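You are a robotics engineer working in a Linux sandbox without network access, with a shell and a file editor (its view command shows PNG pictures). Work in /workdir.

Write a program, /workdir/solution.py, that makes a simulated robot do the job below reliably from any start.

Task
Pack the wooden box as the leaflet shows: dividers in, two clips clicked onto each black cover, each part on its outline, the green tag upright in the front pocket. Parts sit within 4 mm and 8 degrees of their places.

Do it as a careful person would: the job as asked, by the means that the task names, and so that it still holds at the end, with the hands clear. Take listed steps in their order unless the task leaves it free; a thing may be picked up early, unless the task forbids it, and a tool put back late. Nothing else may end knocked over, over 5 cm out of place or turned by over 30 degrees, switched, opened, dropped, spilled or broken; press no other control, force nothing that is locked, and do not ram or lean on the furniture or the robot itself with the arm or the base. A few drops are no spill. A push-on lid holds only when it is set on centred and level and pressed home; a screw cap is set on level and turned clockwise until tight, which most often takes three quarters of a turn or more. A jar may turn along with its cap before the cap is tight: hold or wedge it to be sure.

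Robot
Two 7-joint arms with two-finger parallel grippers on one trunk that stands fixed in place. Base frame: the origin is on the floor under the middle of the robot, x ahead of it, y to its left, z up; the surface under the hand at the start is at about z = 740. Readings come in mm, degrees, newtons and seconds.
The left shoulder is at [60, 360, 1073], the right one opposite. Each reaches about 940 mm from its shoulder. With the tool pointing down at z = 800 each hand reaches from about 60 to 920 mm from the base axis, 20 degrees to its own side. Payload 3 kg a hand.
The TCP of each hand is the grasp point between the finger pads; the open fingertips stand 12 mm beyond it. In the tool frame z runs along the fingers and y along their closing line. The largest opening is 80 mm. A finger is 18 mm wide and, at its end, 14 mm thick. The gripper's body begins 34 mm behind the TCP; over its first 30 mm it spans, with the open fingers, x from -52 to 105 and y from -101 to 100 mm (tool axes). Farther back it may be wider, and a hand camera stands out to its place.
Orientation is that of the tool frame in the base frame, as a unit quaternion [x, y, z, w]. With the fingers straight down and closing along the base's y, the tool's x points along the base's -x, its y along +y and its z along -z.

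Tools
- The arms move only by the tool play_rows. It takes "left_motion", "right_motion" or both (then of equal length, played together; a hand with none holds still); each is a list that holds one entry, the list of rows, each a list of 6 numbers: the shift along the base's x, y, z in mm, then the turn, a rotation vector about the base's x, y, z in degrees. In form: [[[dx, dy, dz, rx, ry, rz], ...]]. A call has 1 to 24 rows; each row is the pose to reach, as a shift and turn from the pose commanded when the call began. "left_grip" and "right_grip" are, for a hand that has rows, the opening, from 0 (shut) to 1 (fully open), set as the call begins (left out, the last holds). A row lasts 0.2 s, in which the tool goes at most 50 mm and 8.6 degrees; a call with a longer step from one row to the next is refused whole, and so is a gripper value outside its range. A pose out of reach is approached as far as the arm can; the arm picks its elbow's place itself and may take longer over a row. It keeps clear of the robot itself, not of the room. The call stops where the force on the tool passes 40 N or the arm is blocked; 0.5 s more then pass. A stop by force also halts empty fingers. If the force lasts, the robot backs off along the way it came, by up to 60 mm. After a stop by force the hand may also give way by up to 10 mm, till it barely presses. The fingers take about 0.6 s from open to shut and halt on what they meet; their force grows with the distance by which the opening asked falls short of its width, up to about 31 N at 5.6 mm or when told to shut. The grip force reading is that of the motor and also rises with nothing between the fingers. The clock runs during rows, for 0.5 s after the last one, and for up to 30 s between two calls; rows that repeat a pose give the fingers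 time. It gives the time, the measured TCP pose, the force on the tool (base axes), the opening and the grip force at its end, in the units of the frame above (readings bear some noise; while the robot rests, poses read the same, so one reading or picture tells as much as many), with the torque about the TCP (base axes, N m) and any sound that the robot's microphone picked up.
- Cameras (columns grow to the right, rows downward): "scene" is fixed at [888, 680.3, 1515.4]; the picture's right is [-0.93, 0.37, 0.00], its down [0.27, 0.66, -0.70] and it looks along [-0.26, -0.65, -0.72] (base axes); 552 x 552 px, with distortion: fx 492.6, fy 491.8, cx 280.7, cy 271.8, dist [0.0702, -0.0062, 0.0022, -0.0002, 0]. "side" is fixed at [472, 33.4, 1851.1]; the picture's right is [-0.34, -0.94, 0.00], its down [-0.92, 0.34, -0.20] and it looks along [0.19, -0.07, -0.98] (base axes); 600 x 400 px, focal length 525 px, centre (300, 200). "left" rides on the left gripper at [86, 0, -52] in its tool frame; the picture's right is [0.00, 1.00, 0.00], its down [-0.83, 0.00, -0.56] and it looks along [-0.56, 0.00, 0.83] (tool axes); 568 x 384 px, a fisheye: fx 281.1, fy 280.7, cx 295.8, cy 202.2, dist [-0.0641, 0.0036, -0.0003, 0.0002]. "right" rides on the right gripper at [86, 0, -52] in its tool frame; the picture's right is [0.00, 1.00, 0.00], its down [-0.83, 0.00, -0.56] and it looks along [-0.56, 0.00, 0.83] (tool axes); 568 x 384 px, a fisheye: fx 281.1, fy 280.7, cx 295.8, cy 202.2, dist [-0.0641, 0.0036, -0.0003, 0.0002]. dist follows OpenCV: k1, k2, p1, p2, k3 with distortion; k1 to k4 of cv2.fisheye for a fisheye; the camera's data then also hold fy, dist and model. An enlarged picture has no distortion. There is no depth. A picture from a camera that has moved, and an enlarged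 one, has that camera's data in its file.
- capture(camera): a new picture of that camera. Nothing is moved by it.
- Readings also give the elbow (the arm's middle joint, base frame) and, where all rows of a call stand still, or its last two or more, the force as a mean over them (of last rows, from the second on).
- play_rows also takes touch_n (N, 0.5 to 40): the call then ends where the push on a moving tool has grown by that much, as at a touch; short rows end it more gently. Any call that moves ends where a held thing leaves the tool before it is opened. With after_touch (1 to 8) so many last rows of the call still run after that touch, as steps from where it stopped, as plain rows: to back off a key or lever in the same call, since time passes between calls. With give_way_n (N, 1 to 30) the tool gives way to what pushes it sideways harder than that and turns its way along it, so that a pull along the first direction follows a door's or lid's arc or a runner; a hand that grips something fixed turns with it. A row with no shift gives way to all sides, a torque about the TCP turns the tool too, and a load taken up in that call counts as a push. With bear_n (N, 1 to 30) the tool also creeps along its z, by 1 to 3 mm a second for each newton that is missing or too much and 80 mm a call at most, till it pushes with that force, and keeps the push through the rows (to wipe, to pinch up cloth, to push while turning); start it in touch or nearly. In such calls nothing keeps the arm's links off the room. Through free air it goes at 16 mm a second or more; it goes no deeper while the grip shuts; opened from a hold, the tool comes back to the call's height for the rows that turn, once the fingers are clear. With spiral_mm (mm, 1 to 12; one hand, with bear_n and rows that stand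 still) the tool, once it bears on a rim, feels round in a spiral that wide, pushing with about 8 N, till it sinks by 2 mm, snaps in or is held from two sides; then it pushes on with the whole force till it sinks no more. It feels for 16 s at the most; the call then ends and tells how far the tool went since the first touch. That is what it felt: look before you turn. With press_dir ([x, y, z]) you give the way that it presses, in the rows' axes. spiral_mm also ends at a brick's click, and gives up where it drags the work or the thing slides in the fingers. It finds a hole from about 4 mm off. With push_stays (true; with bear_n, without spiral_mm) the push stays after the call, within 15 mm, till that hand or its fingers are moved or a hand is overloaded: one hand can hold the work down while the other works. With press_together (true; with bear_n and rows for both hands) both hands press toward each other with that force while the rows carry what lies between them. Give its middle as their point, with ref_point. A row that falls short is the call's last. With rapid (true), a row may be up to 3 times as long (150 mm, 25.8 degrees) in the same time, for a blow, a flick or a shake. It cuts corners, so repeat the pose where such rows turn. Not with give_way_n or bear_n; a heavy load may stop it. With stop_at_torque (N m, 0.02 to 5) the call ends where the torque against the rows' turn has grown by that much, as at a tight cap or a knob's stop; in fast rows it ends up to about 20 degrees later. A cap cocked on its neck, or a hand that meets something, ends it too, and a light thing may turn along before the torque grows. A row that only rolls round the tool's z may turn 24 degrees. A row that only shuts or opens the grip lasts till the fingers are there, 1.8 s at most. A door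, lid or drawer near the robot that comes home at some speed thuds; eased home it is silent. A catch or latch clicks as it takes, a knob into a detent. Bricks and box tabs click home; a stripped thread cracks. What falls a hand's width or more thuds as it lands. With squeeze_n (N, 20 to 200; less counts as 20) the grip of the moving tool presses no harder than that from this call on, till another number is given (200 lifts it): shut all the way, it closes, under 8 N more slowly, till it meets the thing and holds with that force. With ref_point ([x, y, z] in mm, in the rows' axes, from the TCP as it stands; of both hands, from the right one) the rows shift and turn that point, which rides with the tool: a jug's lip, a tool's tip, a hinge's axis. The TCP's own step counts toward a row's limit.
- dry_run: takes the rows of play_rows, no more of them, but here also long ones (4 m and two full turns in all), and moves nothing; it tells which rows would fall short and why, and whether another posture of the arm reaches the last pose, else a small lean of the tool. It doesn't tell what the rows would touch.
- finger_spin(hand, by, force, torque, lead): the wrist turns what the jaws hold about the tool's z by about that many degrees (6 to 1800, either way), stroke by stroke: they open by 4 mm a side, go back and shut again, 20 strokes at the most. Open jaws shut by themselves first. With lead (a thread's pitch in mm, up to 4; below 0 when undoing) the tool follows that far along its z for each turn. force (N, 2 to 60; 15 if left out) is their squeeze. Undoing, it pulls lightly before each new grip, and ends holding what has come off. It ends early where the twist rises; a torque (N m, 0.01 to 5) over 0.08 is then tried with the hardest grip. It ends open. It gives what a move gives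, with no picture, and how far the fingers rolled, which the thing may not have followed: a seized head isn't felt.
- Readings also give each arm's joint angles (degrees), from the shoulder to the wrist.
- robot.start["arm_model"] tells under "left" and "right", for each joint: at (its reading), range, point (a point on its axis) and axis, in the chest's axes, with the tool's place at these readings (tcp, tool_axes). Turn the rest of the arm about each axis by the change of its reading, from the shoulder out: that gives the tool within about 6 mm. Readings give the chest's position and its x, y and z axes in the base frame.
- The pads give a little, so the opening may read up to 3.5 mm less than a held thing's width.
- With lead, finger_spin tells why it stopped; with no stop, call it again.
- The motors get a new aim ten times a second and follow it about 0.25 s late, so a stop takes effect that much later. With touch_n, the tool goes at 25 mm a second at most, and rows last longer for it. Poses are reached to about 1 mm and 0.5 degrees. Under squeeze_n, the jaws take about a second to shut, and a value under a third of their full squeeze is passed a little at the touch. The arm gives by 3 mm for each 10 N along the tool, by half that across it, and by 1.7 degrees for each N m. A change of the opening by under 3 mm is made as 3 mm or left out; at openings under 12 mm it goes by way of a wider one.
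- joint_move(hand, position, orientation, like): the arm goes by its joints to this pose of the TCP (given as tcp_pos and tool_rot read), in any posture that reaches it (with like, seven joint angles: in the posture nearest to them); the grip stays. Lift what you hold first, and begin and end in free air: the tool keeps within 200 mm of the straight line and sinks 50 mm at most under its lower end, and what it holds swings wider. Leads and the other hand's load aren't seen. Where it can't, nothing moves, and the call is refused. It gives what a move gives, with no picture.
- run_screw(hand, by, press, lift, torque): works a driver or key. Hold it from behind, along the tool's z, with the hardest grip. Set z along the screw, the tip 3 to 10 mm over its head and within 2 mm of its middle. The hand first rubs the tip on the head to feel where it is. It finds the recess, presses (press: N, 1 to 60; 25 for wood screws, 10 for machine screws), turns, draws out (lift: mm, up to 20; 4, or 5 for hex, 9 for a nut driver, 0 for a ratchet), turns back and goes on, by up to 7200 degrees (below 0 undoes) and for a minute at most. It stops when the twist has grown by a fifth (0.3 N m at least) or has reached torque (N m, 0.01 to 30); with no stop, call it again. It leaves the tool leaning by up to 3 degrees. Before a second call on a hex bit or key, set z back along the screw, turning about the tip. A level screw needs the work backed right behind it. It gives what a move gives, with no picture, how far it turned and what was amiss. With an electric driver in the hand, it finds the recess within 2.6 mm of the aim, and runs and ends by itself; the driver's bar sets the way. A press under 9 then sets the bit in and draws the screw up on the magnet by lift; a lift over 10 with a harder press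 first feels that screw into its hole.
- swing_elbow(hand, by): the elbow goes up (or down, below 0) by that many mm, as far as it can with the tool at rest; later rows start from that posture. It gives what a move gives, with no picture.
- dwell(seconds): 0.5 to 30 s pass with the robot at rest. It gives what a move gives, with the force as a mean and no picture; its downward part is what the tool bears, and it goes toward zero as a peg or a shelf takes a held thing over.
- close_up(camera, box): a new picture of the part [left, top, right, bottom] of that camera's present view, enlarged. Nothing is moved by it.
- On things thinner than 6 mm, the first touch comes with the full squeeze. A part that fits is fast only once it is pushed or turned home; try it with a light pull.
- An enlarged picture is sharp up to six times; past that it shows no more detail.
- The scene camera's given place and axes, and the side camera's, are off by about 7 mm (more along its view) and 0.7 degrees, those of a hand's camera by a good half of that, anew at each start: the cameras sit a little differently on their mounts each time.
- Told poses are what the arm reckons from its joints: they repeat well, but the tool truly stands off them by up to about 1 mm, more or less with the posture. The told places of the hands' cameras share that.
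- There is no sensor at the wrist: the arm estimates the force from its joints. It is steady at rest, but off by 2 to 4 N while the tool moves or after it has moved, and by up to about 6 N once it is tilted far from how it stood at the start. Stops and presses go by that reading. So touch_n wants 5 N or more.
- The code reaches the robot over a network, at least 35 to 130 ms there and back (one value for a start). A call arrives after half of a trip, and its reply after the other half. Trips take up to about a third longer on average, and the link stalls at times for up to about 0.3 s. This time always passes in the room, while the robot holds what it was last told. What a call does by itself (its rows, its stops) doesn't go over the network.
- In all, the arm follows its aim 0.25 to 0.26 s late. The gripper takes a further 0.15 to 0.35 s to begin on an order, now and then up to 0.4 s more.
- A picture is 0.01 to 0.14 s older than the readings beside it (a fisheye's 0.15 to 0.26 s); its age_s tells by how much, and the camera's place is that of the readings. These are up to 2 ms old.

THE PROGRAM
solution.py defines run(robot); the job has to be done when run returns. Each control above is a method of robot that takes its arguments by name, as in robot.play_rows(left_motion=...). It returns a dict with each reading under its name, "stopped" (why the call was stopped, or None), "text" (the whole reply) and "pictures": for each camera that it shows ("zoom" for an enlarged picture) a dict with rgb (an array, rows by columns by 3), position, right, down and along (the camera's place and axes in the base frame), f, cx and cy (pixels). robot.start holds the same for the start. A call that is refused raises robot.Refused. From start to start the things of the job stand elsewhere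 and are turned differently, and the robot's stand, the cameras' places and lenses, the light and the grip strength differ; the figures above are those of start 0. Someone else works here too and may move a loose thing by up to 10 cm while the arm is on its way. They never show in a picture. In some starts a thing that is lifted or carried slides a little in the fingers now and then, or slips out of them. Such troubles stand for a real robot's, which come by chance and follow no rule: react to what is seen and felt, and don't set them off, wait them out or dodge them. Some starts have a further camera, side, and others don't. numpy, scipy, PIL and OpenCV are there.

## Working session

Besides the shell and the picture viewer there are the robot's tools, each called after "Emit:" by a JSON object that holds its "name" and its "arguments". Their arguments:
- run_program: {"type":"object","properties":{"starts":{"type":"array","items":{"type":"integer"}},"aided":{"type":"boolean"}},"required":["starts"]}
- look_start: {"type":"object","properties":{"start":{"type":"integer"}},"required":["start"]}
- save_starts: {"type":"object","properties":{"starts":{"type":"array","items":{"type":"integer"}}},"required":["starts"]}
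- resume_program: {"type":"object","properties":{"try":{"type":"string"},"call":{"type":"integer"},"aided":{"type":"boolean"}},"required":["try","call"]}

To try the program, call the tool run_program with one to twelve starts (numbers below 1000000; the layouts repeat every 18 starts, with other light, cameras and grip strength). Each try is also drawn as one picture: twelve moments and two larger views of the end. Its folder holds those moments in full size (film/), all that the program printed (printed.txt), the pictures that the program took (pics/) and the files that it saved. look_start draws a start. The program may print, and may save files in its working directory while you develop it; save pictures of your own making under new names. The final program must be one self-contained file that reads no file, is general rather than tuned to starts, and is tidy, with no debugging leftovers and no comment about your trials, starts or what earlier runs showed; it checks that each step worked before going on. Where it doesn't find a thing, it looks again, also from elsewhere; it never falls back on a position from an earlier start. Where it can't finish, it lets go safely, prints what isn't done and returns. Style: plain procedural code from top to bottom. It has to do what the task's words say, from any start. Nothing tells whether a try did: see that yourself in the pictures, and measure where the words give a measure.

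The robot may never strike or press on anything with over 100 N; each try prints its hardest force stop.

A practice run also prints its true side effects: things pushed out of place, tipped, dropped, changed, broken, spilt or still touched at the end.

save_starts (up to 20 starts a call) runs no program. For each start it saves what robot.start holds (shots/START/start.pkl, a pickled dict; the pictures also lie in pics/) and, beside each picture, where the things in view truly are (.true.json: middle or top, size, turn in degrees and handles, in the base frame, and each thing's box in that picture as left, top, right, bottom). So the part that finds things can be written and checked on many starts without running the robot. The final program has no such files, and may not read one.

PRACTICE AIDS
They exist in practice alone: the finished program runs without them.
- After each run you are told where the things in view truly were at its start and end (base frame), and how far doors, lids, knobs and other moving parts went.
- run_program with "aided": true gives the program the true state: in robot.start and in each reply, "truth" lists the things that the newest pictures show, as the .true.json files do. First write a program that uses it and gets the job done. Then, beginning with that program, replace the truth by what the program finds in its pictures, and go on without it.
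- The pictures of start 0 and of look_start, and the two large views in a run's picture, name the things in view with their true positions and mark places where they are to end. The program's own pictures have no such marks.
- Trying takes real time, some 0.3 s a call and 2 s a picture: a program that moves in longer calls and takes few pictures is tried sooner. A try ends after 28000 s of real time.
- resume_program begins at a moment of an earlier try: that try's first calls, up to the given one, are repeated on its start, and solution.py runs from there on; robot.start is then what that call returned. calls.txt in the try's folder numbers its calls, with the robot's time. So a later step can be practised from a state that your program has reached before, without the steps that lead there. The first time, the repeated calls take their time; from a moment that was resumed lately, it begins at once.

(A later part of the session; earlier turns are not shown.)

```bash
cd /workdir; cat src/00_head.py src/05_pose.py src/10_arm.py
```

```text
"""Packs the trim set into the wooden box in the order of the leaflet. Lengths in mm, angles in degrees."""
import functools
import itertools

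import cv2
import numpy as np
from scipy import ndimage
from scipy.optimize import least_squares
from scipy.spatial.distance import cdist
from scipy.spatial.transform import Rotation

SIDE = {"left": 1, "right": -1}
OTHER = {"left": "right", "right": "left"}
ARM_LENGTH = 719.0
DOWN = np.diag([-1.0, 1.0, -1.0])
TABLE = 740.0
WORK_LOW, WORK_HIGH = (290.0, -760.0), (1000.0, 680.0)
MEETING = (520.0, 0.0, 950.0)
TOTE = 76.0
LEAFLET_SLOPE = 1.25
MAP_LOW, MAP_HIGH, MAP_PITCH = (200.0, -850.0), (1150.0, 850.0), 3.0

# The box in its own frame: the origin is the middle of its floor and the pocket is toward -y.
FLOOR = 10.0
RIM = 48.0
BOX_INNER = (141.0, 108.0)
BOX_SEAM = (146.0, 113.0)
BOX_OUTER = (152.0, 119.0)
COLUMN = {"cover": -96.0, "cup": 0.0, "bezel": 96.0}
ROWS = (-55.0, 55.0)
CROSS_SLOTS = (-48.0, 48.0)
POCKET = (85.0, -122.5, 10.0)

# The things in their own frames: the origin is the middle of the foot.
SIZE = {kind: np.array(size, float) for kind, size in dict(
    long=(290, 4, 46), short=(224, 4, 46), tag=(60, 4, 64),
    cover=(42, 96, 15), bezel=(44, 96, 17), cup=(44, 96, 30), clip=(20, 20, 24)).items()}
COUNT = dict(long=1, short=2, tag=1, cover=2, bezel=2, cup=2, clip=4)
DIVIDERS = ("long", "short")
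PLATES = DIVIDERS + ("tag",)
NOTCHES = dict(long=[(-48, 24, 43), (48, 24, 43)], short=[(0, 3, 22)])
PRINT = ((-19, 0, 36), (19, 0, 56))

# The convex pieces of the other things, each spanned by level rings: half width, half length, corner radius, height.
PIECES = dict(
    cover=[[(20.6, 47.3, 8.5, 0), (21, 47.9, 8.1, 14)]],
    bezel=[[(21.6, 47.2, 2, 0), (21.6, 47.2, 2, 17)]],
    cup=[[(14, 39.5, 7, 0), (17, 43.5, 10, 3.5), (22.1, 47.7, 14, 25.5), (22.1, 47.7, 14, 30)]],
    clip=[[(r, r, r, z) for r, z in piece] for piece in (((7.6, 0), (8, 6)), ((9.8, 5), (9.8, 6.4)), ((5, 5), (5.9, 11), (5.9, 19.5), (2.8, 24)))])

# The ways in which things come to rest, as turns from upright about their own x and y.
UPRIGHT, FLAT, UPTURNED, CUP_SIDE, CLIP_SIDE = (0, 0), (90, 0), (0, 180), (0, 84), (0, 105)
RESTS = dict(long=[FLAT], short=[FLAT], tag=[FLAT], cover=[], bezel=[], cup=[CUP_SIDE, UPTURNED], clip=[CLIP_SIDE, UPTURNED])

# The ranges of brightness, warmth and rosiness, against the table, that each material shows.
BROWN = ((-2.0, 1.0), (0.25, 0.9), (0.068, 0.2))
MATERIAL = dict(long=BROWN, short=BROWN, tag=((-2.0, 1.0), (-0.4, 0.5), (-1.5, -0.1)), cover=((-9.0, -0.5), (-0.15, 0.18), (-0.1, 0.3)),
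                cup=((-1.6, 1.0), (-0.16, -0.015), (0.015, 0.08)), bezel=((-1.2, 2.0), (-0.13, 0.08), (0.014, 0.08)),
                clip=((-1.4, 2.0), (-0.03, 0.19), (0.013, 0.08)))

RACK_FOOT = 6.0
RACK_BARS, RACK_BAR_TOP = (-73.5, 73.5), 14.5
SOCKETS = (-24.0, 24.0)
SOCKET_FLOOR, SOCKET_TOP = 8.9, 13.0

# The leaflet's steps: what goes where in the box, and its turn there.
STEPS = ([("long", (0, 0, 0), 0)] + [("short", (x, 0, 0), 90) for x in CROSS_SLOTS]
         + [("cover", (COLUMN["cover"], y, 0), 0) for y in ROWS]
         + [("clip", (COLUMN["cover"], y + socket, SOCKET_FLOOR), 0) for y in ROWS for socket in SOCKETS]
         + [(kind, (COLUMN[kind], y, 0), 0) for kind in ("cup", "bezel") for y in ROWS] + [("tag", POCKET, 0)])

RETRIES = ((0, 0), (0, 0), (1.3, 0), (-1.3, 0), (0, 1.3), (0, -1.3))
MARK = 50.0
ANY, DARK, LIGHT, LINE = 0, 1, -1, 2

S = {}


class Stuck(Exception):
    """The job can't go on."""


class Lost(Exception):
    """The carried thing has left the fingers."""


# ------------------------------------------------------------------ poses

def framed(p, axes):
    pose = np.eye(4)
    pose[:3, :3], pose[:3, 3] = axes, p
    return pose


def pose_at(p, yaw=0.0):
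    return framed(p, Rotation.from_euler("z", yaw, degrees=True).as_matrix())


def tool_at(p, yaw, pitch=0.0, roll=0.0):
    """The tool pointing down, its camera behind it as seen along `yaw`, leaning ahead by `pitch`."""
    return pose_at(p, yaw) @ nudge([0, 0, 0, roll, -pitch, 0]) @ framed([0, 0, 0], DOWN)


def nudge(change):
    """The pose for a shift and a rotation vector."""
    return framed(change[:3], Rotation.from_rotvec(change[3:], degrees=True).as_matrix())


def change_of(start, end):
    """The shift and rotation vector, in the base's axes, from one pose to another."""
    return np.r_[end[:3, 3] - start[:3, 3], Rotation.from_matrix(end[:3, :3] @ start[:3, :3].T).as_rotvec(degrees=True)]


def shifted(pose, by):
    return framed(pose[:3, 3] + by, pose[:3, :3])


def raised(pose, by):
    return shifted(pose, [0, 0, by])


def placed(pose, points):
    return np.asarray(points, float) @ pose[:3, :3].T + pose[:3, 3]


def within(pose, points):
    return (np.asarray(points, float) - pose[:3, 3]) @ pose[:3, :3]


def yaw_of(pose):
    return np.degrees(np.arctan2(pose[1, 0], pose[0, 0]))


def tilt_of(pose):
    return np.degrees(np.arccos(np.clip(pose[2, 2], -1, 1)))


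def wrap(angle, period=360.0):
    return (angle + period / 2) % period - period / 2


def seat_of(step):
    """Where a step's thing belongs, in the box's frame."""
    return pose_at(*STEPS[step][1:])


def packed(*kinds):
    return [thing for thing in S["things"] if thing["step"] is not None and thing["kind"] in kinds]


def steps_left():
    return [step for step in range(len(STEPS)) if all(thing["step"] != step for thing in S["things"])]


def lying(rest):
    return nudge([0, 0, 0, *rest, 0])


def middle_of(kind, pose):
    return placed(pose, [0, 0, SIZE[kind][2] / 2])


def resting(kind, rest):
    """The pose of a thing that rests in this way on the level 0, with its middle over the origin."""
    pose = raised(lying(rest), -placed(lying(rest), np.vstack(pieces_of(kind)))[:, 2].min())
    return shifted(pose, middle_of(kind, pose) * [-1, -1, 0])


def level_frame(kind, pose):
    """A level frame at a thing's middle, turned as its length lies."""
    axis = 0 if kind in PLATES else 2 if kind == "clip" and 30 < tilt_of(pose) < 150 else 1
    return pose_at(middle_of(kind, pose), np.degrees(np.arctan2(pose[1, axis], pose[0, axis])) - 90 * (axis == 1))


def lattice(low, high, gap=4.0):
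    axes = [np.linspace(a, b, int(np.ceil(abs(b - a) / gap)) + 1) for a, b in zip(low, high)]
    return np.stack(np.meshgrid(*axes), -1).reshape(-1, 3)


def corners_of(kind):
    x, y, z = SIZE[kind] / [2, 2, 1]
    return np.array([(a, b, c) for a in (-x, x) for b in (-y, y) for c in (0, z)])


# ------------------------------------------------------------------ moving the arms

def tool_pose(hand):
    return framed(S["read"][hand + "_tcp_pos"], Rotation.from_quat(S["read"][hand + "_tool_rot"]).as_matrix())


def width(hand):
    return S["read"][hand + "_width"]


def push(hand):
    return S["read"][hand + "_contact_force"][2]


def holding(hand, way):
    return max(1, way["span"] - 4 - way["slack"]) < width(hand) < way["span"] + 3.5 + way["slack"]


def load_of(hand):
    """What this hand carries, if anything: the thing, the way it is gripped and its pose in the tool's frame."""
    return S["load"] if S["load"] and S["load"]["hand"] == hand else None


def bearing(hand, p):
    """The direction of p as seen from the hand's shoulder."""
    d = np.asarray(p)[:2] - S["shoulder"][hand][:2]
    return np.degrees(np.arctan2(d[1], d[0]))


def nearer_hand(p):
    return min(SIDE, key=lambda hand: np.linalg.norm(S["shoulder"][hand] - p))


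def easy_yaw(hand, p):
    """The yaw that puts the last joint in the middle of its range."""
    return bearing(hand, p) - SIDE[hand] * 50


def angles(hand, pose):
    """Yaw, pitch and roll of a tool pose; the yaw is the whole turn that the wrist would take."""
    z, w = Rotation.from_matrix(pose[:3, :3] @ DOWN).as_quat()[2:]
    yaw, middle = np.degrees(2 * np.arctan2(z, w)), easy_yaw(hand, pose[:3, 3])
    roll, pitch = change_of(framed([0, 0, 0], DOWN), pose_at([0, 0, 0], -yaw) @ pose)[3:5]
    return np.array([middle + wrap(yaw - middle), -pitch, roll])


def reach_left(hand, pose):
    """How far the arm could still stretch at this tool pose."""
    d = S["shoulder"][hand] - placed(pose, [0, 0, -207])
    height = d @ pose[:3, 2]
    return ARM_LENGTH - np.hypot(np.linalg.norm(d - height * pose[:3, 2]) - 88, height)


def in_reach(hand, pose):
    """The pose, drawn back toward the shoulder if the arm is too short for it."""
    back = -pose_at([0, 0, 0], bearing(hand, pose[:3, 3]))[:3, 0]
    for _ in range(200):
        if reach_left(hand, pose) < 3:
            pose = shifted(pose, 2 * back)
    return pose


def between(hand, start, end, step):
    """Tool poses along the straight way from one pose to another, easing in and out."""
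    a, b = np.r_[start[:3, 3], angles(hand, start)], np.r_[end[:3, 3], angles(hand, end)]
    count = int(max(1, np.ceil(np.linalg.norm((b - a)[:3]) / step), np.ceil(np.linalg.norm((b - a)[3:]) / 7)))
    shares = np.arange(1, count + 1) / count
    if count >= 4:
        shares = np.r_[(0.4 + np.arange(count) * (count - 0.8) / (count - 1)) / count, 1.0]
    return [tool_at(q[:3], *q[3:]) for q in a + np.outer(shares, b - a)]


def play(hand, poses, **options):
    """Play tool poses as rows; False if the arm was stopped or fell short."""
    for first in range(0, len(poses), 24):
        part = poses[first:first + 24]
        rows = np.round([change_of(S["aim"][hand], pose) for pose in part], 3).tolist()
        S["read"] = S["robot"].play_rows(**{hand + "_motion": [rows]}, **options)
        S["heard"] += S["read"].get("heard", "")
        stopped = S["read"]["stopped"] or "out of reach" in S["read"]["text"]
        S["aim"][hand] = tool_pose(hand) if stopped else part[-1]
        if stopped:
            note("stop", hand, S["read"]["stopped"], tool_pose(hand)[:3, 3], "for", part[-1][:3, 3], S["read"][hand + "_joint angles"])
        if load_of(hand) and not holding(hand, S["load"]["way"]):
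            raise Lost
        if stopped:
            return False
    return True


def move(hand, pose, step=35.0, rest=0, **options):
    """Go straight to a pose, `step` mm a row at the most, then hold still for `rest` rows."""
    return play(hand, between(hand, S["aim"][hand], pose, step) + [pose] * rest, **options)


def set_grip(hand, opening):
    play(hand, [S["aim"][hand]] * 2, **{hand + "_grip": opening / 80})


def trimmed(hand, pose):
    """The pose to command so that the tool, which lags its aim a little, comes to `pose`."""
    lag = change_of(tool_pose(hand), S["aim"][hand])
    return framed(pose[:3, 3] + lag[:3], nudge(lag)[:3, :3] @ pose[:3, :3])


def settle(hand, pose):
    """Bring the measured tool pose onto a nearby pose."""
    for _ in range(3):
        miss = change_of(tool_pose(hand), pose)
        if np.abs(miss[:3]).max() > 0.2 or np.abs(miss[3:]).max() > 0.2:
            move(hand, trimmed(hand, pose), step=8, rest=1)


def lower(hand, pose, step=2.0):
    """Go down to a pose slowly and stop at a touch; gives how far above it the tool ended."""
    goal = trimmed(hand, pose)
    if not move(hand, goal, step=step, touch_n=8):
        move(hand, goal, step=1.0, touch_n=8)
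    return tool_pose(hand)[2, 3] - pose[2, 3]
```

```bash
cd /workdir; cat src/50_plan.py
```

```text
# ------------------------------------------------------------------ choosing how to hold a thing

def grip(tips, yaw, before, after, span, lean=0, sway=0, cost=0, hold=0, rest=UPRIGHT, slack=0):
    """A way to hold a thing that rests as `rest`.

    It has the fingertips in the thing's frame, the tool's yaw, the openings before and after, the width
    that is held, and by how much the tool may lean about the closing line and sway across it."""
    return dict(tips=np.array(tips, float), yaw=yaw, before=before, after=after, span=span, lean=lean, sway=sway, cost=cost,
                hold=hold, rest=rest, slack=slack)


def flat_grips(places):
    return [grip((x, -0.5, 23), yaw, 58, 56, 46, rest=FLAT, cost=abs(x) / 10) for x in places for yaw in (0, 180)]


GRIPS = {
    "long": [grip((0, 0, 32), 0, 30, 20, 4, 16, 40)] + flat_grips((-133, -108, -82, -30, 30, 82, 108, 133)),
    "short": [grip((-30, 0, 32), 0, 30, 20, 4, 16, 40), grip((30, 0, 32), 0, 30, 20, 4, 16, 40, cost=8)] + flat_grips((-100, -76, -52, 0, 52, 76, 100)),
    "tag": [grip((0, 0, 49), 90, 76, 72, 60, 24), grip((0, 0, 46), 0, 26, 20, 4, 24, 30, cost=25)]
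           + [grip((0, -0.5, 14), yaw, 74, 70, 60, rest=FLAT) for yaw in (-90, 90)]
           + [grip((0, -0.5, 32), yaw, 76, 74, 64, rest=FLAT, cost=10) for yaw in (0, 180)],
    "cover": [grip((0, 0, 7), 90, 0, 0, 11.5, 8, 13, hold=20), grip((0, 0, 4), 90, 58, 54, 42, 38, 13, cost=20)],
    "cup": [grip((0, 0, 19.5), 90, 60, 46.5, 42, 38, 13), grip((0, 0, 22), 90, 0, 0, 8, 8, 13, hold=17, cost=45)]
           + [grip((0, 45, 18), yaw, 18, 14, 3.5, 38, 13, cost=40) for yaw in (0, 180)]
           + [grip((-4, y, 15), yaw, 46, 42, 30, 16, rest=CUP_SIDE, cost=10 - abs(y) / 4) for y in (-32, 0, 32) for yaw in (-90, 90)]
           + [grip((0, y, 14), 90, 60, 52, 39, rest=UPTURNED, slack=2) for y in (-25, 25)],
    "bezel": [grip((0, 0, 7), 0, 22, 14, 7.5, 16, 13), grip((0, 0, 4), 90, 60, 56, 43, 38, 13, cost=20)],
    "clip": [grip((0, 0, 9.5), 0, 28, 17, 12, 24)]
            + [grip((5.5, 0, -1), yaw, 32, 28, 18, rest=CLIP_SIDE, slack=1) for yaw in (0, 180)]
            + [grip((4, 0, 12), yaw, 31, 30, 19, rest=CLIP_SIDE, slack=5, cost=20) for yaw in range(0, 360, 20)]
            + [grip((0, 0, 4), 0, 28, 24, 16, rest=UPTURNED)],
}


def tool_on(way, pitch, roll=0):
    """The tool's pose in the frame of the thing that it holds."""
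    lie = lying(way["rest"])[:3, :3]
    axes = lie.T @ tool_at([0, 0, 0], way["yaw"], pitch, roll)[:3, :3]
    return framed(way["tips"] + lie[2] * (5 + 6 * abs(np.sin(np.radians(pitch)))) - 7 * axes[:, 2], axes)


def twins(kind, pose):
    """The poses in which a thing looks and fits the same."""
    return [pose @ pose_at([0, 0, 0], yaw) for yaw in np.arange(0, 360, 6 if kind == "clip" else 180)]


BODY = np.vstack([lattice((-24, -101, -35.5), (24, 101, -35.5), 6), lattice((-32, -101, -50), (32, 101, -50), 12),
                  lattice((-52, -28, -46), (-30, 28, -46), 7), lattice((70, -20, -42), (105, 20, -42), 7),
                  lattice((-55, -55, -110), (110, 55, -110), 22), lattice((-65, -65, -190), (65, 65, -190), 26)])


def finger_points(opening):
    profile = [(0, 12), (4, 12), (8, 12), (11, 12), (14.5, 12), (14.5, 3), (14.5, -6), (17.5, -10.5), (20.5, -15), (23.5, -19.5),
               (26.5, -24), (32, -29), (38, -33)]
    return np.array([(x, side * (opening / 2 + y), z) for y, z in profile for x in (-9, -4.5, 0, 4.5, 9) for side in (-1, 1)])


def block_of(kind, pose):
    """An upright block round a thing: its frame, half sizes and top."""
    frame, points = level_frame(kind, pose), placed(pose, np.vstack(pieces_of(kind)))
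    return frame, np.abs(within(frame, points)[:, :2]).max(0), points[:, 2].max()


def blocks_at(pose, parts):
    """Upright blocks for parts, each a middle, half sizes and a top in the frame `pose`."""
    return [(pose @ pose_at([*middle, 0]), np.array(half, float), pose[2, 3] + top) for middle, half, top in parts]


def box_walls():
    (inner_x, inner_y), (outer_x, outer_y) = BOX_INNER, BOX_OUTER
    parts = [(POCKET[:2], (34, 6), 33)]
    for side in (-1, 1):
        parts += [((side * (inner_x + outer_x) / 2, 0), ((outer_x - inner_x) / 2, outer_y), RIM),
                  ((0, side * (inner_y + outer_y) / 2), (outer_x, (outer_y - inner_y) / 2), RIM),
                  ((side * (outer_x + 6), 0), (7, 65), RIM - 8)]
    return blocks_at(S["box"], parts)


def obstacles(but=None):
    """Upright blocks for the box, the holders and every thing except one."""
    if S["box"] is None:
        return []
    blocks = box_walls() + blocks_at(S["box"], [((0, 0), BOX_OUTER, 0)])
    for slot, half in zip(S["rack"], (21, 30, 30)):
        cheeks = [((x, side * (half + 3) / 2), (9, (half - 3) / 2), RACK_BAR_TOP) for x in RACK_BARS for side in (-1, 1)]
        blocks += blocks_at(slot, [((0, 0), (90, half), 0)] + cheeks)
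    for slot in S["stand"]:
        blocks += blocks_at(slot, [((0, 0), (34, 21), 0)] + [((0, y), (34, 4.5), RACK_BAR_TOP) for y in (-7.5, 7.5)])
    return blocks + [block_of(thing["kind"], thing["pose"]) for thing in S["things"] if but is None or (thing is not but and thing["on"] is not but)]


def gap_to(points, blocks):
    """The least distance from points to the blocks."""
    gap = np.inf
    for pose, half, top in blocks:
        near = points[points[:, 2] < top + 30]
        if len(near):
            local = np.abs((near[:, :2] - pose[:2, 3]) @ pose[:2, :2]) - half
            gap = min(gap, np.maximum(local.max(1), near[:, 2] - top).min())
    return gap


def depth_in(kind, pose, blocks):
    """How far a thing at this pose stands clear of the table and the blocks; below 0 it would be in them."""
    points = placed(pose, np.vstack(pieces_of(kind)))
    return min(gap_to(points, blocks), points[:, 2].min() - TABLE)


def height_over(points, blocks, margin):
    """How far points could sink before one meets the table or a block that is wider by `margin`."""
    heights = [points[covers(pose, half + margin, points), 2].min(initial=np.inf) - top for pose, half, top in blocks]
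    return min([points[:, 2].min() - TABLE] + heights)


def room_gap(points):
    return (points[:, 2] - TABLE - height_at(S["room"], points)).min()


def strain(hand, tool, opening, blocks, own):
    """How awkward a tool pose is; infinite if it is out of reach or the hand would touch something."""
    reach, twist = reach_left(hand, tool), abs(angles(hand, tool)[0] - easy_yaw(hand, tool[:3, 3]))
    inward = 410 - np.linalg.norm((placed(tool, [0, 0, -207]) - S["shoulder"][hand])[:2])
    if reach < 3 or twist > 140 or inward > 90:
        return np.inf
    body, fingers = placed(tool, BODY), placed(tool, finger_points(opening))
    gap = min(gap_to(body, blocks + [own]), gap_to(fingers, blocks), room_gap(body) - 3, 25)
    return np.inf if gap < 1 or room_gap(fingers) < 0.5 else 40 / gap + 80 / reach + max(0, twist - 90) / 5 + max(0, inward) / 4


def easiest(hand, kind, pose, way, pitch, opening, blocks, rolls=(0,)):
    """The least awkward tool pose that holds a thing resting at `pose` in this way: cost, thing's pose, roll."""
    own, best, poses = block_of(kind, pose), (np.inf, None, 0), twins(kind, pose)
    for roll in rolls:
        on = tool_on(way, pitch, roll)
        for twin in poses:
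            lean = 180 - tilt_of(twin @ on)
            cost = 1.5 * abs(roll) + max(0, lean - np.hypot(pitch, roll)) / 2
            if cost < best[0] and lean < 45:
                best = min(best, (cost + strain(hand, twin @ on, opening, blocks, own), twin, roll), key=lambda option: option[0])
    return best


def holds_at(kind, pose, blocks, picking):
    """For each hand, grip and pitch that works at a pose, the easiest tool pose there."""
    found, trapped = {}, kind in PLATES and tilt_of(pose) > 70 and depth_in(kind, raised(pose, 4), blocks) < -2.5
    for hand in () if trapped else SIDE:
        for k, way in enumerate(GRIPS[kind]):
            rolls = [r for r in (0, -5, 5, -9, 9, -13, 13, -20, 20, -30, 30, -40, 40) if abs(r) <= way["sway"] * picking]
            for pitch in (p for p in (0, -8, 8, -16, 16, -24, 24, -31, 31, -38, 38) if abs(p) <= way["lean"]):
                option = easiest(hand, kind, pose, way, pitch, way["before" if picking else "after"], blocks, rolls)
                if np.isfinite(option[0]):
                    found[hand, k, pitch] = option
    return found


def base_cost(kind, key):
    return GRIPS[kind][key[1]]["cost"] + abs(key[2]) * (3 if kind == "clip" else 1)


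def ranked(kind, holds):
    return sorted(holds, key=lambda key: base_cost(kind, key) + holds[key][0])


def resting_places(thing, rest, blocks):
    """Poses at which a thing can be set down for a new grip, the nearest to it and the box first."""
    kind, lie, middle = thing["kind"], resting(thing["kind"], rest), S["box"][1, 3]
    in_holder = kind in PLATES and rest == UPRIGHT
    if in_holder:
        spots = [slot for slot in S["rack"] if not any(covers(slot, np.array([150, 10]), other["pose"][:3, 3])
                                                       for other in S["things"] if other is not thing and other["step"] is None)]
        if kind == "tag":
            spots = [slot @ pose_at([x, 0, 0]) for slot in spots for x in RACK_BARS] + S["stand"]
    else:
        yaws = range(0, 360, 30) if rest != UPRIGHT else [0] if kind == "clip" else range(0, 180, 30)
        spots = [pose_at([x, y, TABLE], yaw) @ lie for x, y in grid((360, middle - 400), (720, middle + 420), 40).reshape(-1, 2) for yaw in yaws]
    half = np.maximum(np.abs(placed(lie, corners_of(kind))[:, :2]).max(0) + 22, 60)
    around = within(lie, lattice((*-half, 5), (*half, 5), 10))
    for spot in sorted(spots, key=lambda spot: np.linalg.norm((spot - thing["pose"])[:2, 3]) + np.linalg.norm((spot - S["box"])[:2, 3])):
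        points = placed(spot, around)
        if in_holder or (points[:, 0].min() > WORK_LOW[0] and room_gap(points) > 0 and gap_to(points, blocks) > 0):
            yield spot


def first_resting_place(thing, keys, onward, blocks):
    """The nearest resting place that one of the holds `keys` gets to and one of `onward`, if any, takes it from."""
    kind = thing["kind"]

    def works(key, spot, opening):
        way = GRIPS[kind][key[1]]
        cost, twin, _ = easiest(key[0], kind, spot, way, key[2], way[opening], blocks)
        return twin if cost < 18 else None

    for spot in resting_places(thing, GRIPS[kind][keys[0][1]]["rest"], blocks):
        if not onward or any(works(key, spot, "before") is not None for key in onward):
            for key in keys:
                twin = works(key, spot, "after")
                if twin is not None:
                    return key, twin
    return None


def leaning_in(hand, lean):
    """The tool's poses at the meeting place as it leans toward the other hand with its camera outward or behind."""
    return tool_at(MEETING, -90 * SIDE[hand], lean), tool_at(MEETING, 0, 0, -SIDE[hand] * lean)


def meetings(kind, key):
    """The upright holds in which the other hand can take over a thing held as `key`, each with the poses of both tools."""
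    hand, way, found = OTHER[key[0]], GRIPS[kind][key[1]], []
    giving, poses = finger_points(way["after"]), twins(kind, np.linalg.inv(tool_on(way, 0)))
    takers = [(k, other) for k, other in enumerate(GRIPS[kind]) if other["rest"] == UPRIGHT and way["slack"] < 3]
    for (k, other), pitch, twin in itertools.product(takers, (0, 16), poses):
        relative = twin @ tool_on(other, pitch)
        lean, taking = tilt_of(relative) / 2, placed(relative, finger_points(other["before"]))
        for giver, taker in itertools.product(leaning_in(key[0], lean), leaning_in(hand, lean)):
            if np.allclose((giver @ relative)[:3, :3], taker[:3, :3], atol=0.03):
                giver = shifted(giver, -giver[:3, :3] @ relative[:3, 3] / 2)
                gap = min(cdist(np.vstack([BODY, giving]), placed(relative, BODY)).min(), cdist(BODY, taking).min())
                if gap > 14 and cdist(giving, taking).min() > 3.5:
                    found.append((other["cost"] + 2 * pitch - gap, (hand, k, pitch), giver, giver @ relative))
    return [meeting[1:] for meeting in sorted(found, key=lambda meeting: meeting[0])]


def plan_righting(thing, picks, blocks):
    """For a thing that lies: a handover that stands it up or else a place to lay it down where one can begin."""
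    kind, keys = thing["kind"], ranked(thing["kind"], picks)
    rest, ends, handovers = GRIPS[kind][keys[0][1]]["rest"], {}, {}
    for key in ((hand, k, 0) for hand in SIDE for k, way in enumerate(GRIPS[kind]) if way["rest"] == rest):
        for meeting in meetings(kind, key):
            if meeting[0] not in ends:
                ends[meeting[0]] = first_resting_place(thing, [meeting[0]], None, blocks)
            if ends[meeting[0]]:
                handovers.setdefault(key, dict(key=key, end=ends[meeting[0]][1], meeting=meeting, onward=60))
    ready = [handovers[key] for key in keys if key in handovers]
    relay = not ready and handovers and first_resting_place(thing, keys[:3], list(handovers), blocks)
    return [dict(key=relay[0], end=relay[1], onward=120)] if relay else ready[:1]


def plan(things, goal):
    """Choose a thing and how to carry it: straight to the goal, or else to a place where it can be taken anew."""
    kind, jobs = things[0]["kind"], []
    for thing in things:
        blocks = obstacles(but=thing)
        picks, puts = holds_at(kind, thing["pose"], blocks, True), holds_at(kind, goal, blocks, False)
        standing = {key: pick for key, pick in picks.items() if GRIPS[kind][key[1]]["rest"] == UPRIGHT}
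        options = [dict(key=key, end=puts[key][1], direct=True, onward=puts[key][0]) for key in standing if key in puts]
        if standing and puts and min((base_cost(kind, key) + picks[key][0] + puts[key][0] for key in picks if key in puts), default=np.inf) > 70:
            onward = ranked(kind, puts)[:3]
            relay = first_resting_place(thing, ranked(kind, standing)[:3], onward, blocks)
            if relay:
                options.append(dict(key=relay[0], end=relay[1], onward=40 + base_cost(kind, onward[0]) + puts[onward[0]][0]))
        if len(picks) > len(standing):
            options += plan_righting(thing, {key: pick for key, pick in picks.items() if key not in standing}, blocks)
        for option in options:
            key, (cost, start, roll) = option["key"], picks[option["key"]]
            jobs.append(dict(option, cost=base_cost(kind, key) + cost + option["onward"], thing=thing, hand=key[0], way=GRIPS[kind][key[1]],
                             pitch=key[2], start=start, roll=roll))
    return min(jobs, key=lambda job: job["cost"], default=None)


def plan_drag(thing):
    """For a thing that no grip gets at: the hand, the tool pose that presses on it and the shift that frees it."""
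    kind, pose, blocks = thing["kind"], thing["pose"], obstacles(but=thing)
    if holds_at(kind, pose, blocks, True):
        return None
    own = frame, half, top = block_of(kind, pose)
    reach, presses, drags = np.maximum(half - 12, 5), [], []
    for x, y in lattice((*-reach, 0), (*reach, 0), reach.max() / 2)[:, :2]:
        for hand, yaw, pitch in itertools.product(SIDE, range(0, 360, 15), (0, -15, 15, -30)):
            tool = frame @ tool_on(grip((x, y, top - frame[2, 3]), yaw, 0, 0, 0), pitch)
            presses.append((strain(hand, tool, 0, blocks, own) + abs(pitch) / 2 + 8 * np.hypot(*(x, y) / half), hand, tool))
    presses = sorted((press for press in presses if np.isfinite(press[0])), key=lambda press: press[0])[:60]
    room, step = min(depth_in(kind, raised(pose, 2), blocks), 0) - 1.5, max(6, SIZE[kind].max() / 16)
    for yaw in np.r_[yaw_of(S["box"]) + np.arange(0, 360, 22.5), yaw_of(frame) + np.arange(0, 360, 90)]:
        left = presses
        for length in step * np.arange(1, 21):
            shift = length * pose_at([0, 0, 0], yaw)[:3, 0]
            left = [press for press in left if np.isfinite(strain(press[1], shifted(press[2], shift), 0, blocks, own))]
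            if not left or depth_in(kind, shifted(pose, shift + [0, 0, 2]), blocks) < room:
                break
            holds = holds_at(kind, shifted(pose, shift), blocks, True)
            drags += [(base_cost(kind, key) + 3 * hold[0] + left[0][0] + 2 * length / step, *left[0][1:], shift) for key, hold in holds.items()]
            if any(hold[0] < 6 for hold in holds.values()):
                break
    return min(drags, key=lambda drag: drag[0])[1:] if drags else None
```

```bash
cd /workdir; sed -n 1,330p src/60_do.py
```

```text
# ------------------------------------------------------------------ getting about

def load_points(hand):
    """Points of the hand and of what it holds, in the tool's frame."""
    points, load = [BODY, finger_points(width(hand))], load_of(hand)
    if load:
        corners = corners_of(load["thing"]["kind"])
        points.append(placed(load["pose"], lattice(corners.min(0), corners.max(0), 8)))
    return np.vstack(points)


def clear_height(hand, poses, margin=12.0):
    """By how much the poses have to be raised for the hand and its load to pass over everything."""
    points = np.vstack([placed(pose, load_points(hand)) for pose in poses])
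    return max(0.0, margin - room_gap(points), margin - height_over(points, obstacles(but=S["load"] and S["load"]["thing"]), margin))


def travel(hand, pose):
    """Go to a pose: up as far as needed, across and down."""
    start = S["aim"][hand]
    level = max(start[2, 3], pose[2, 3])
    ends = [raised(end, level - end[2, 3]) for end in (start, pose)]
    lift = clear_height(hand, between(hand, *ends, 12) + ends)
    ends = [in_reach(hand, raised(end, lift)) for end in ends]
    poses = []
    for a, b, step in zip([start] + ends, ends + [pose], (20, 35, 20)):
        if np.abs(change_of(a, b)).max() > 0.01:
            poses += between(hand, a, b, step)
    return play(hand, poses + [pose])


def rest_pose(hand):
    return tool_at([470, SIDE[hand] * 440, TABLE + 300], 0, -10)


def use(hand):
    """Get the other hand out of the way."""
    other = OTHER[hand]
    if np.abs(change_of(S["aim"][other], rest_pose(other))).max() > 5:
        travel(other, rest_pose(other))


def look_past(hand, at=None, span=None):
    """A picture in which what the hand holds counts as being in the way."""
    view, load = look(hand, at, span), load_of(hand)
    if load:
        corners = placed(load["pose"], corners_of(load["thing"]["kind"]))
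        view["blocks"].append((corners.min(0) - 2, corners.max(0) + 2))
    return view


def look_from(hand, pose):
    travel(hand, in_reach(hand, pose))
    return look_past(hand)


def look_round(hand, p):
    """Pictures of the table round a point."""
    yaw = bearing(hand, p)
    return [look_from(hand, tool_at(placed(pose_at([p[0], p[1], TABLE], yaw), spot), yaw, pitch))
            for spot, pitch in (((-60, 70, 250), -15), ((-60, -70, 250), -15), ((70, 0, 250), -5))]


# ------------------------------------------------------------------ surveying the table

def sweep(shift):
    """Pictures of the whole table from both hands."""
    views = []
    for hand in SIDE:
        use(hand)
        set_grip(hand, 80)
        spots = [(560, y, 300, -20) for y in (460, 290, 120)] + [(740, y, 260, 0) for y in (120, 290, 460)]
        views += [look_from(hand, tool_at([x + shift, SIDE[hand] * (y - shift), TABLE + z], 0, pitch)) for x, y, z, pitch in spots]
    return views


def box_views(hand, turns):
    """Enlarged pictures of the box from above, with the hand turned by each of `turns`."""
    middle, views = S["box"][:3, 3], []
    for by, height in turns:
        travel(hand, in_reach(hand, tool_at(middle + [0, 0, height], bearing(hand, middle) + by, -8)))
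        views.append(view_of(hand, S["robot"].close_up(camera=hand, box=[126, 10, 466, 350])["pictures"]["zoom"]))
    return views


def learn_box(views):
    """Find the box, seat both hand cameras by its outlines and read which way round it stands."""
    S["box"] = rough_box(views, (300, -650), (1000, 650))
    for hand in ("right", "left"):
        use(hand)
        close = box_views(hand, [(0, 200), (-SIDE[hand] * 90, 170), (-SIDE[hand] * 45, 140), (SIDE[hand] * 45, 170)])
        if not calibrate(close + best_views([view for view in views if view["hand"] == hand], S["box"][:3, 3], 2)):
            S["box"] = None
            return False
        note("calibrated", hand, change_of(S["told mount"][hand], S["mount"][hand]), S["box"][:3, 3], yaw_of(S["box"]))
    S["box"] = max((S["box"], S["box"] @ pose_at([0, 0, 0], 180)), key=lambda box: label_match(box, close))
    return True


def new_thing(kind, pose):
    """A loose thing: `step` is the one it is packed by, `on` the cover it is clicked onto, `sure` whether it was seen from all round."""
    return dict(kind=kind, pose=pose, step=None, on=None, sure=False)


def missing(kind):
    return COUNT[kind] - sum(thing["kind"] == kind for thing in S["things"])


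def list_things(views):
    """List anew the loose things that the views show standing on the table or in the box."""
    S["things"] = packed(*COUNT)
    box, middle = (S["box"], np.array(BOX_OUTER) + 3), S["box"][:2, 3]
    for kind, inside in itertools.product(COUNT, (False, True)):
        if not missing(kind) or (inside and kind in PLATES):
            continue
        taken = [(thing["pose"], SIZE[thing["kind"]][:2] / 2 + (14 if thing["kind"] in PLATES and thing["step"] is None else 3)) for thing in S["things"]]
        if inside:
            found = [pose for pose in find(kind, views, middle - 190, middle + 190, TABLE + FLOOR, taken) if covers(*box, pose[:3, 3])]
        else:
            found = find(kind, views, WORK_LOW, WORK_HIGH, TABLE + (RACK_FOOT if kind in PLATES else 0), taken + [box])
        for pose in found:
            if missing(kind) and not any(covers(other, half + SIZE[kind].min() / 2, pose[:3, 3]) for other, half in taken):
                S["things"].append(new_thing(kind, pose))
                taken.append((pose, SIZE[kind][:2] / 2 + 3))
    note("things", [(t["kind"], *np.rint([*t["pose"][:2, 3], yaw_of(t["pose"])]).astype(int).tolist()) for t in S["things"] if t["step"] is None])


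def move_box(box):
    for thing in packed(*COUNT):
        thing["pose"] = box @ np.linalg.inv(S["box"]) @ thing["pose"]
    S["box"] = box


def fit_box(views, start, mm):
    """Correct the box's pose, which is within about `mm` of `start`; False if the views don't show it there."""
    box, quality, shown = align("box", start, views, [mm, mm, 0, 0, 0, mm / 4])
    note("box", change_of(S["box"], box)[[0, 1, 5]], quality, shown, pic=(views[-1], "box", box))
    if quality > 0.5 and shown > 0.1:
        move_box(box)
    return quality > 0.5 and shown > 0.1


def follow_box(views):
    """Find the box again where it may have been moved to."""
    if fit_box(views, S["box"], 3.0):
        return True
    rough = rough_box(views, S["box"][:2, 3] - 330, S["box"][:2, 3] + 330)
    move_box(min(twins("box", rough), key=lambda box: abs(wrap(yaw_of(box) - yaw_of(S["box"])))))
    return fit_box(views, S["box"], 7.0) and fit_box(views, S["box"], 2.0)


def close_views(kind, p):
    """Enlarged pictures of a place from all round."""
    hand, views = nearer_hand(p), []
    use(hand)
    set_grip(hand, 80)
    for turn in (-130, -45, 45, 130):
        yaw = easy_yaw(hand, p) + turn
        spot = placed(pose_at([*p[:2], TABLE], yaw), [35, 0, 120 + SIZE[kind].max() / 3])
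        travel(hand, in_reach(hand, tool_at(spot, yaw)))
        views.append(look(hand, p, 1.3 * SIZE[kind].max() + 50))
    return views


def search(thing, views, low, high):
    """Look closely at the likeliest places at which the views show a thing; True if it is found at one."""
    kind, places, best, found = thing["kind"], [], 0.42, None
    for _, rough in find_anyhow(thing, views, np.array(low), np.array(high)):
        p = middle_of(kind, rough)
        if best < 0.7 and len(places) < 3 and all(np.linalg.norm(p[:2] - other) > 25 for other in places):
            places.append(p[:2])
            close = close_views(kind, p)
            for score, pose in find_anyhow(thing, close, p[:2] - 20, p[:2] + 20):
                if score > best:
                    best, found = score, right_way_up(kind, pose, close)
                    note("FOUND", kind, score, middle_of(kind, found), tilt_of(found), pic=(marked(kind, close[1]), kind, found))
    if found is not None:
        place(thing, found)
        thing["sure"] = True
    return found is not None


def survey():
    """Look over the table, from other places too if need be, till the box and all things are found."""
    for shift in (0, 45, -35):
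        views = sweep(shift)
        S["grey"] = {hand: table_grey([view for view in views if view["hand"] == hand]) for hand in SIDE}
        if not (learn_box(views) if S["box"] is None else follow_box(best_views(views, S["box"][:3, 3] + [0, 0, RIM], 3))):
            continue
        S["room"] = map_room(views)
        list_things(views)
        if not packed(*COUNT):
            S["rack"] = max(S["rack"], [thing["pose"] for thing in S["things"] if thing["kind"] in DIVIDERS], key=len)
            S["stand"] = S["stand"] or [thing["pose"] for thing in S["things"] if thing["kind"] == "tag"]
        for kind in COUNT:
            for _ in range(missing(kind)):
                thing = new_thing(kind, S["box"])
                if search(thing, views, WORK_LOW, WORK_HIGH):
                    S["things"].append(thing)
        if not any(map(missing, COUNT)):
            return
    if S["box"] is None:
        raise Stuck("the box was not found")


def look_again(hand, thing):
    """Look for a thing that isn't where it should be: near there first, then everywhere."""
    thing["step"], p = None, middle_of(thing["kind"], thing["pose"])
    use(hand)
    set_grip(hand, 80)
    views = look_round(hand, p)
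    fit_box(views, S["box"], 3.0)
    if not search(thing, views, p[:2] - 190, p[:2] + 190):
        survey()


# ------------------------------------------------------------------ measuring from close by

def spread_for(kind, mm):
    return [mm, mm, 0, 0, 0, 0 if kind == "clip" else 50 * mm / SIZE[kind].max()]


def measure(hand, kind, pose, mm=3.0):
    """The pose of a thing that stands about at `pose`, from where the hand is; None if it isn't there."""
    view = look_past(hand, placed(pose, [0, 0, SIZE[kind][2] / 2]), 1.5 * SIZE[kind].max() + 25)
    found, quality, shown = align(kind, pose, [view], spread_for(kind, mm))
    good = shown > 0.3 and (quality > 0.75 or (quality > (0.45 if kind in PLATES else 0.33) and right_colour(kind, found, [view])))
    note("measure", kind, change_of(pose, found)[[0, 1, 5]], quality, shown, good, pic=(view, kind, found))
    return found if good else None


def track_box(hand):
    """Correct the box's pose by a picture from where the hand is; False if the hand had to go and look for it."""
    if fit_box([look_past(hand)], S["box"], 2.0):
        return True
    if not follow_box(look_round(hand, S["box"][:3, 3])) and not follow_box(look_round(hand, S["box"][:3, 3] + [50, 0, 0])):
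        raise Stuck("the box was not found again")
    return False


def in_hand(hand, roll):
    """Look whether the held thing has tipped or slid in the fingers. A divider shows only its edge there."""
    load = S["load"]
    kind = load["thing"]["kind"]
    if kind in DIVIDERS or load["way"]["rest"] != UPRIGHT:
        return
    view = look(hand, placed(tool_pose(hand) @ load["pose"], [0, 0, SIZE[kind][2] / 2]), 1.5 * SIZE[kind].max() + 25)
    expected, tip = view["tool"] @ load["pose"], 0.7 + abs(roll) / 2
    spreads = ([0.8, 0.7, 0.5, 0.5, 0, 0], [0.8, 0.7, 4, 0.5, 0, 0]) if kind == "clip" else ([0.1, 0.7, 0.1, tip, 0.1, 0.7], [1.5, 0.7, 5, tip, 4, 0.7])
    still, slid = (align(kind, expected, [view], spread, view["tool"]) for spread in spreads)
    moved = np.linalg.norm(placed(slid[0], corners_of(kind)) - placed(still[0], corners_of(kind)), axis=1).max()
    pose, quality, _ = slid if slid[1] > max(0.5, still[1] + 0.1) and moved > 3.2 else still
    note("in hand", kind, change_of(load["pose"], np.linalg.inv(view["tool"]) @ pose), still[1], slid[1], moved, pic=(view, kind, pose))
    if quality > 0.4:
        load["pose"] = np.linalg.inv(view["tool"]) @ pose


def place(thing, pose):
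    """Note a thing's new pose, and that of the clips on it."""
    for clip in S["things"]:
        if clip["on"] is thing:
            clip["pose"] = pose @ np.linalg.inv(thing["pose"]) @ clip["pose"]
    thing["pose"] = pose


# ------------------------------------------------------------------ taking and putting

def view_point(hand, kind, pose, on):
    """The tool pose from which a thing is measured for the grip `on`: for a plate, one that faces it."""
    if kind not in PLATES or abs(on[1, 1]) < 0.5:
        return raised(pose @ on, 60)
    above = placed(pose, [0, 0, SIZE[kind][2] + 30 + 0.38 * SIZE[kind][0]])
    middle = easy_yaw(hand, above)
    return tool_at(above, middle + wrap(yaw_of(pose) + 90 - middle, 180))


def load_up(thing, key):
    """Count a thing as carried in the hold `key`."""
    way = GRIPS[thing["kind"]][key[1]]
    S["load"] = dict(thing=thing, key=key, hand=key[0], way=way, pose=np.linalg.inv(tool_on(way, key[2])))
    thing.update(step=None, on=None)


def unload():
    """Count the carried thing as lying where the hand has it."""
    load, S["load"] = S["load"], None
    place(load["thing"], tool_pose(load["hand"]) @ load["pose"])


def locate(job, on):
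    """Go over a thing and, if it stands level, measure it from there; its pose, or None if it isn't there."""
    hand, thing = job["hand"], job["thing"]
    kind, pose, sure = thing["kind"], job["start"], thing["sure"]
    thing["sure"] = False
    for _ in range(3):
        travel(hand, in_reach(hand, view_point(hand, kind, pose, on)))
        found = measure(hand, kind, pose, 8.0 if kind in PLATES else 3.0) if tilt_of(pose) < 4 else None
        if found is None:
            return pose if sure else None
        moved, pose = np.linalg.norm((found - pose)[:3, 3]), found
        if moved < 2.5:
            break
    for slots in (S["rack"], S["stand"]) if kind in PLATES and not sure else ():
        slots[:] = [pose if np.linalg.norm((slot - pose)[:3, 3] * [1, 1, 10]) < 15 else slot for slot in slots]
    return pose


def take(job):
    """Look at the thing, grip it and lift it; False if it wasn't there or the grip failed."""
    hand, way, thing = job["hand"], job["way"], job["thing"]
    kind, on = thing["kind"], tool_on(way, job["pitch"], job["roll"])
    use(hand)
    set_grip(hand, 80)
    pose = locate(job, on)
    if pose is None:
        return False
    place(thing, pose)
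    set_grip(hand, way["before"])
    up = max((-(pose @ tool_on(way, 0, roll))[:3, 2] for roll in (0, job["roll"])), key=lambda up: up[2])
    height = ((placed(pose, corners_of(kind)) - placed(pose, way["tips"])) @ up).max() + 8
    over, deeper = shifted(pose @ on, height * up), 2.0 if kind in PLATES and way["rest"][0] else 0.0
    if kind in PLATES or up[2] < 0.99:
        travel(hand, raised(over, 20))
    move(hand, over, step=10, rest=1)
    if way["rest"] != UPRIGHT:
        settle(hand, over)
    short = lower(hand, shifted(pose @ on, -deeper * up)) - deeper
    if short < 2.5:
        set_grip(hand, way["hold"])
```

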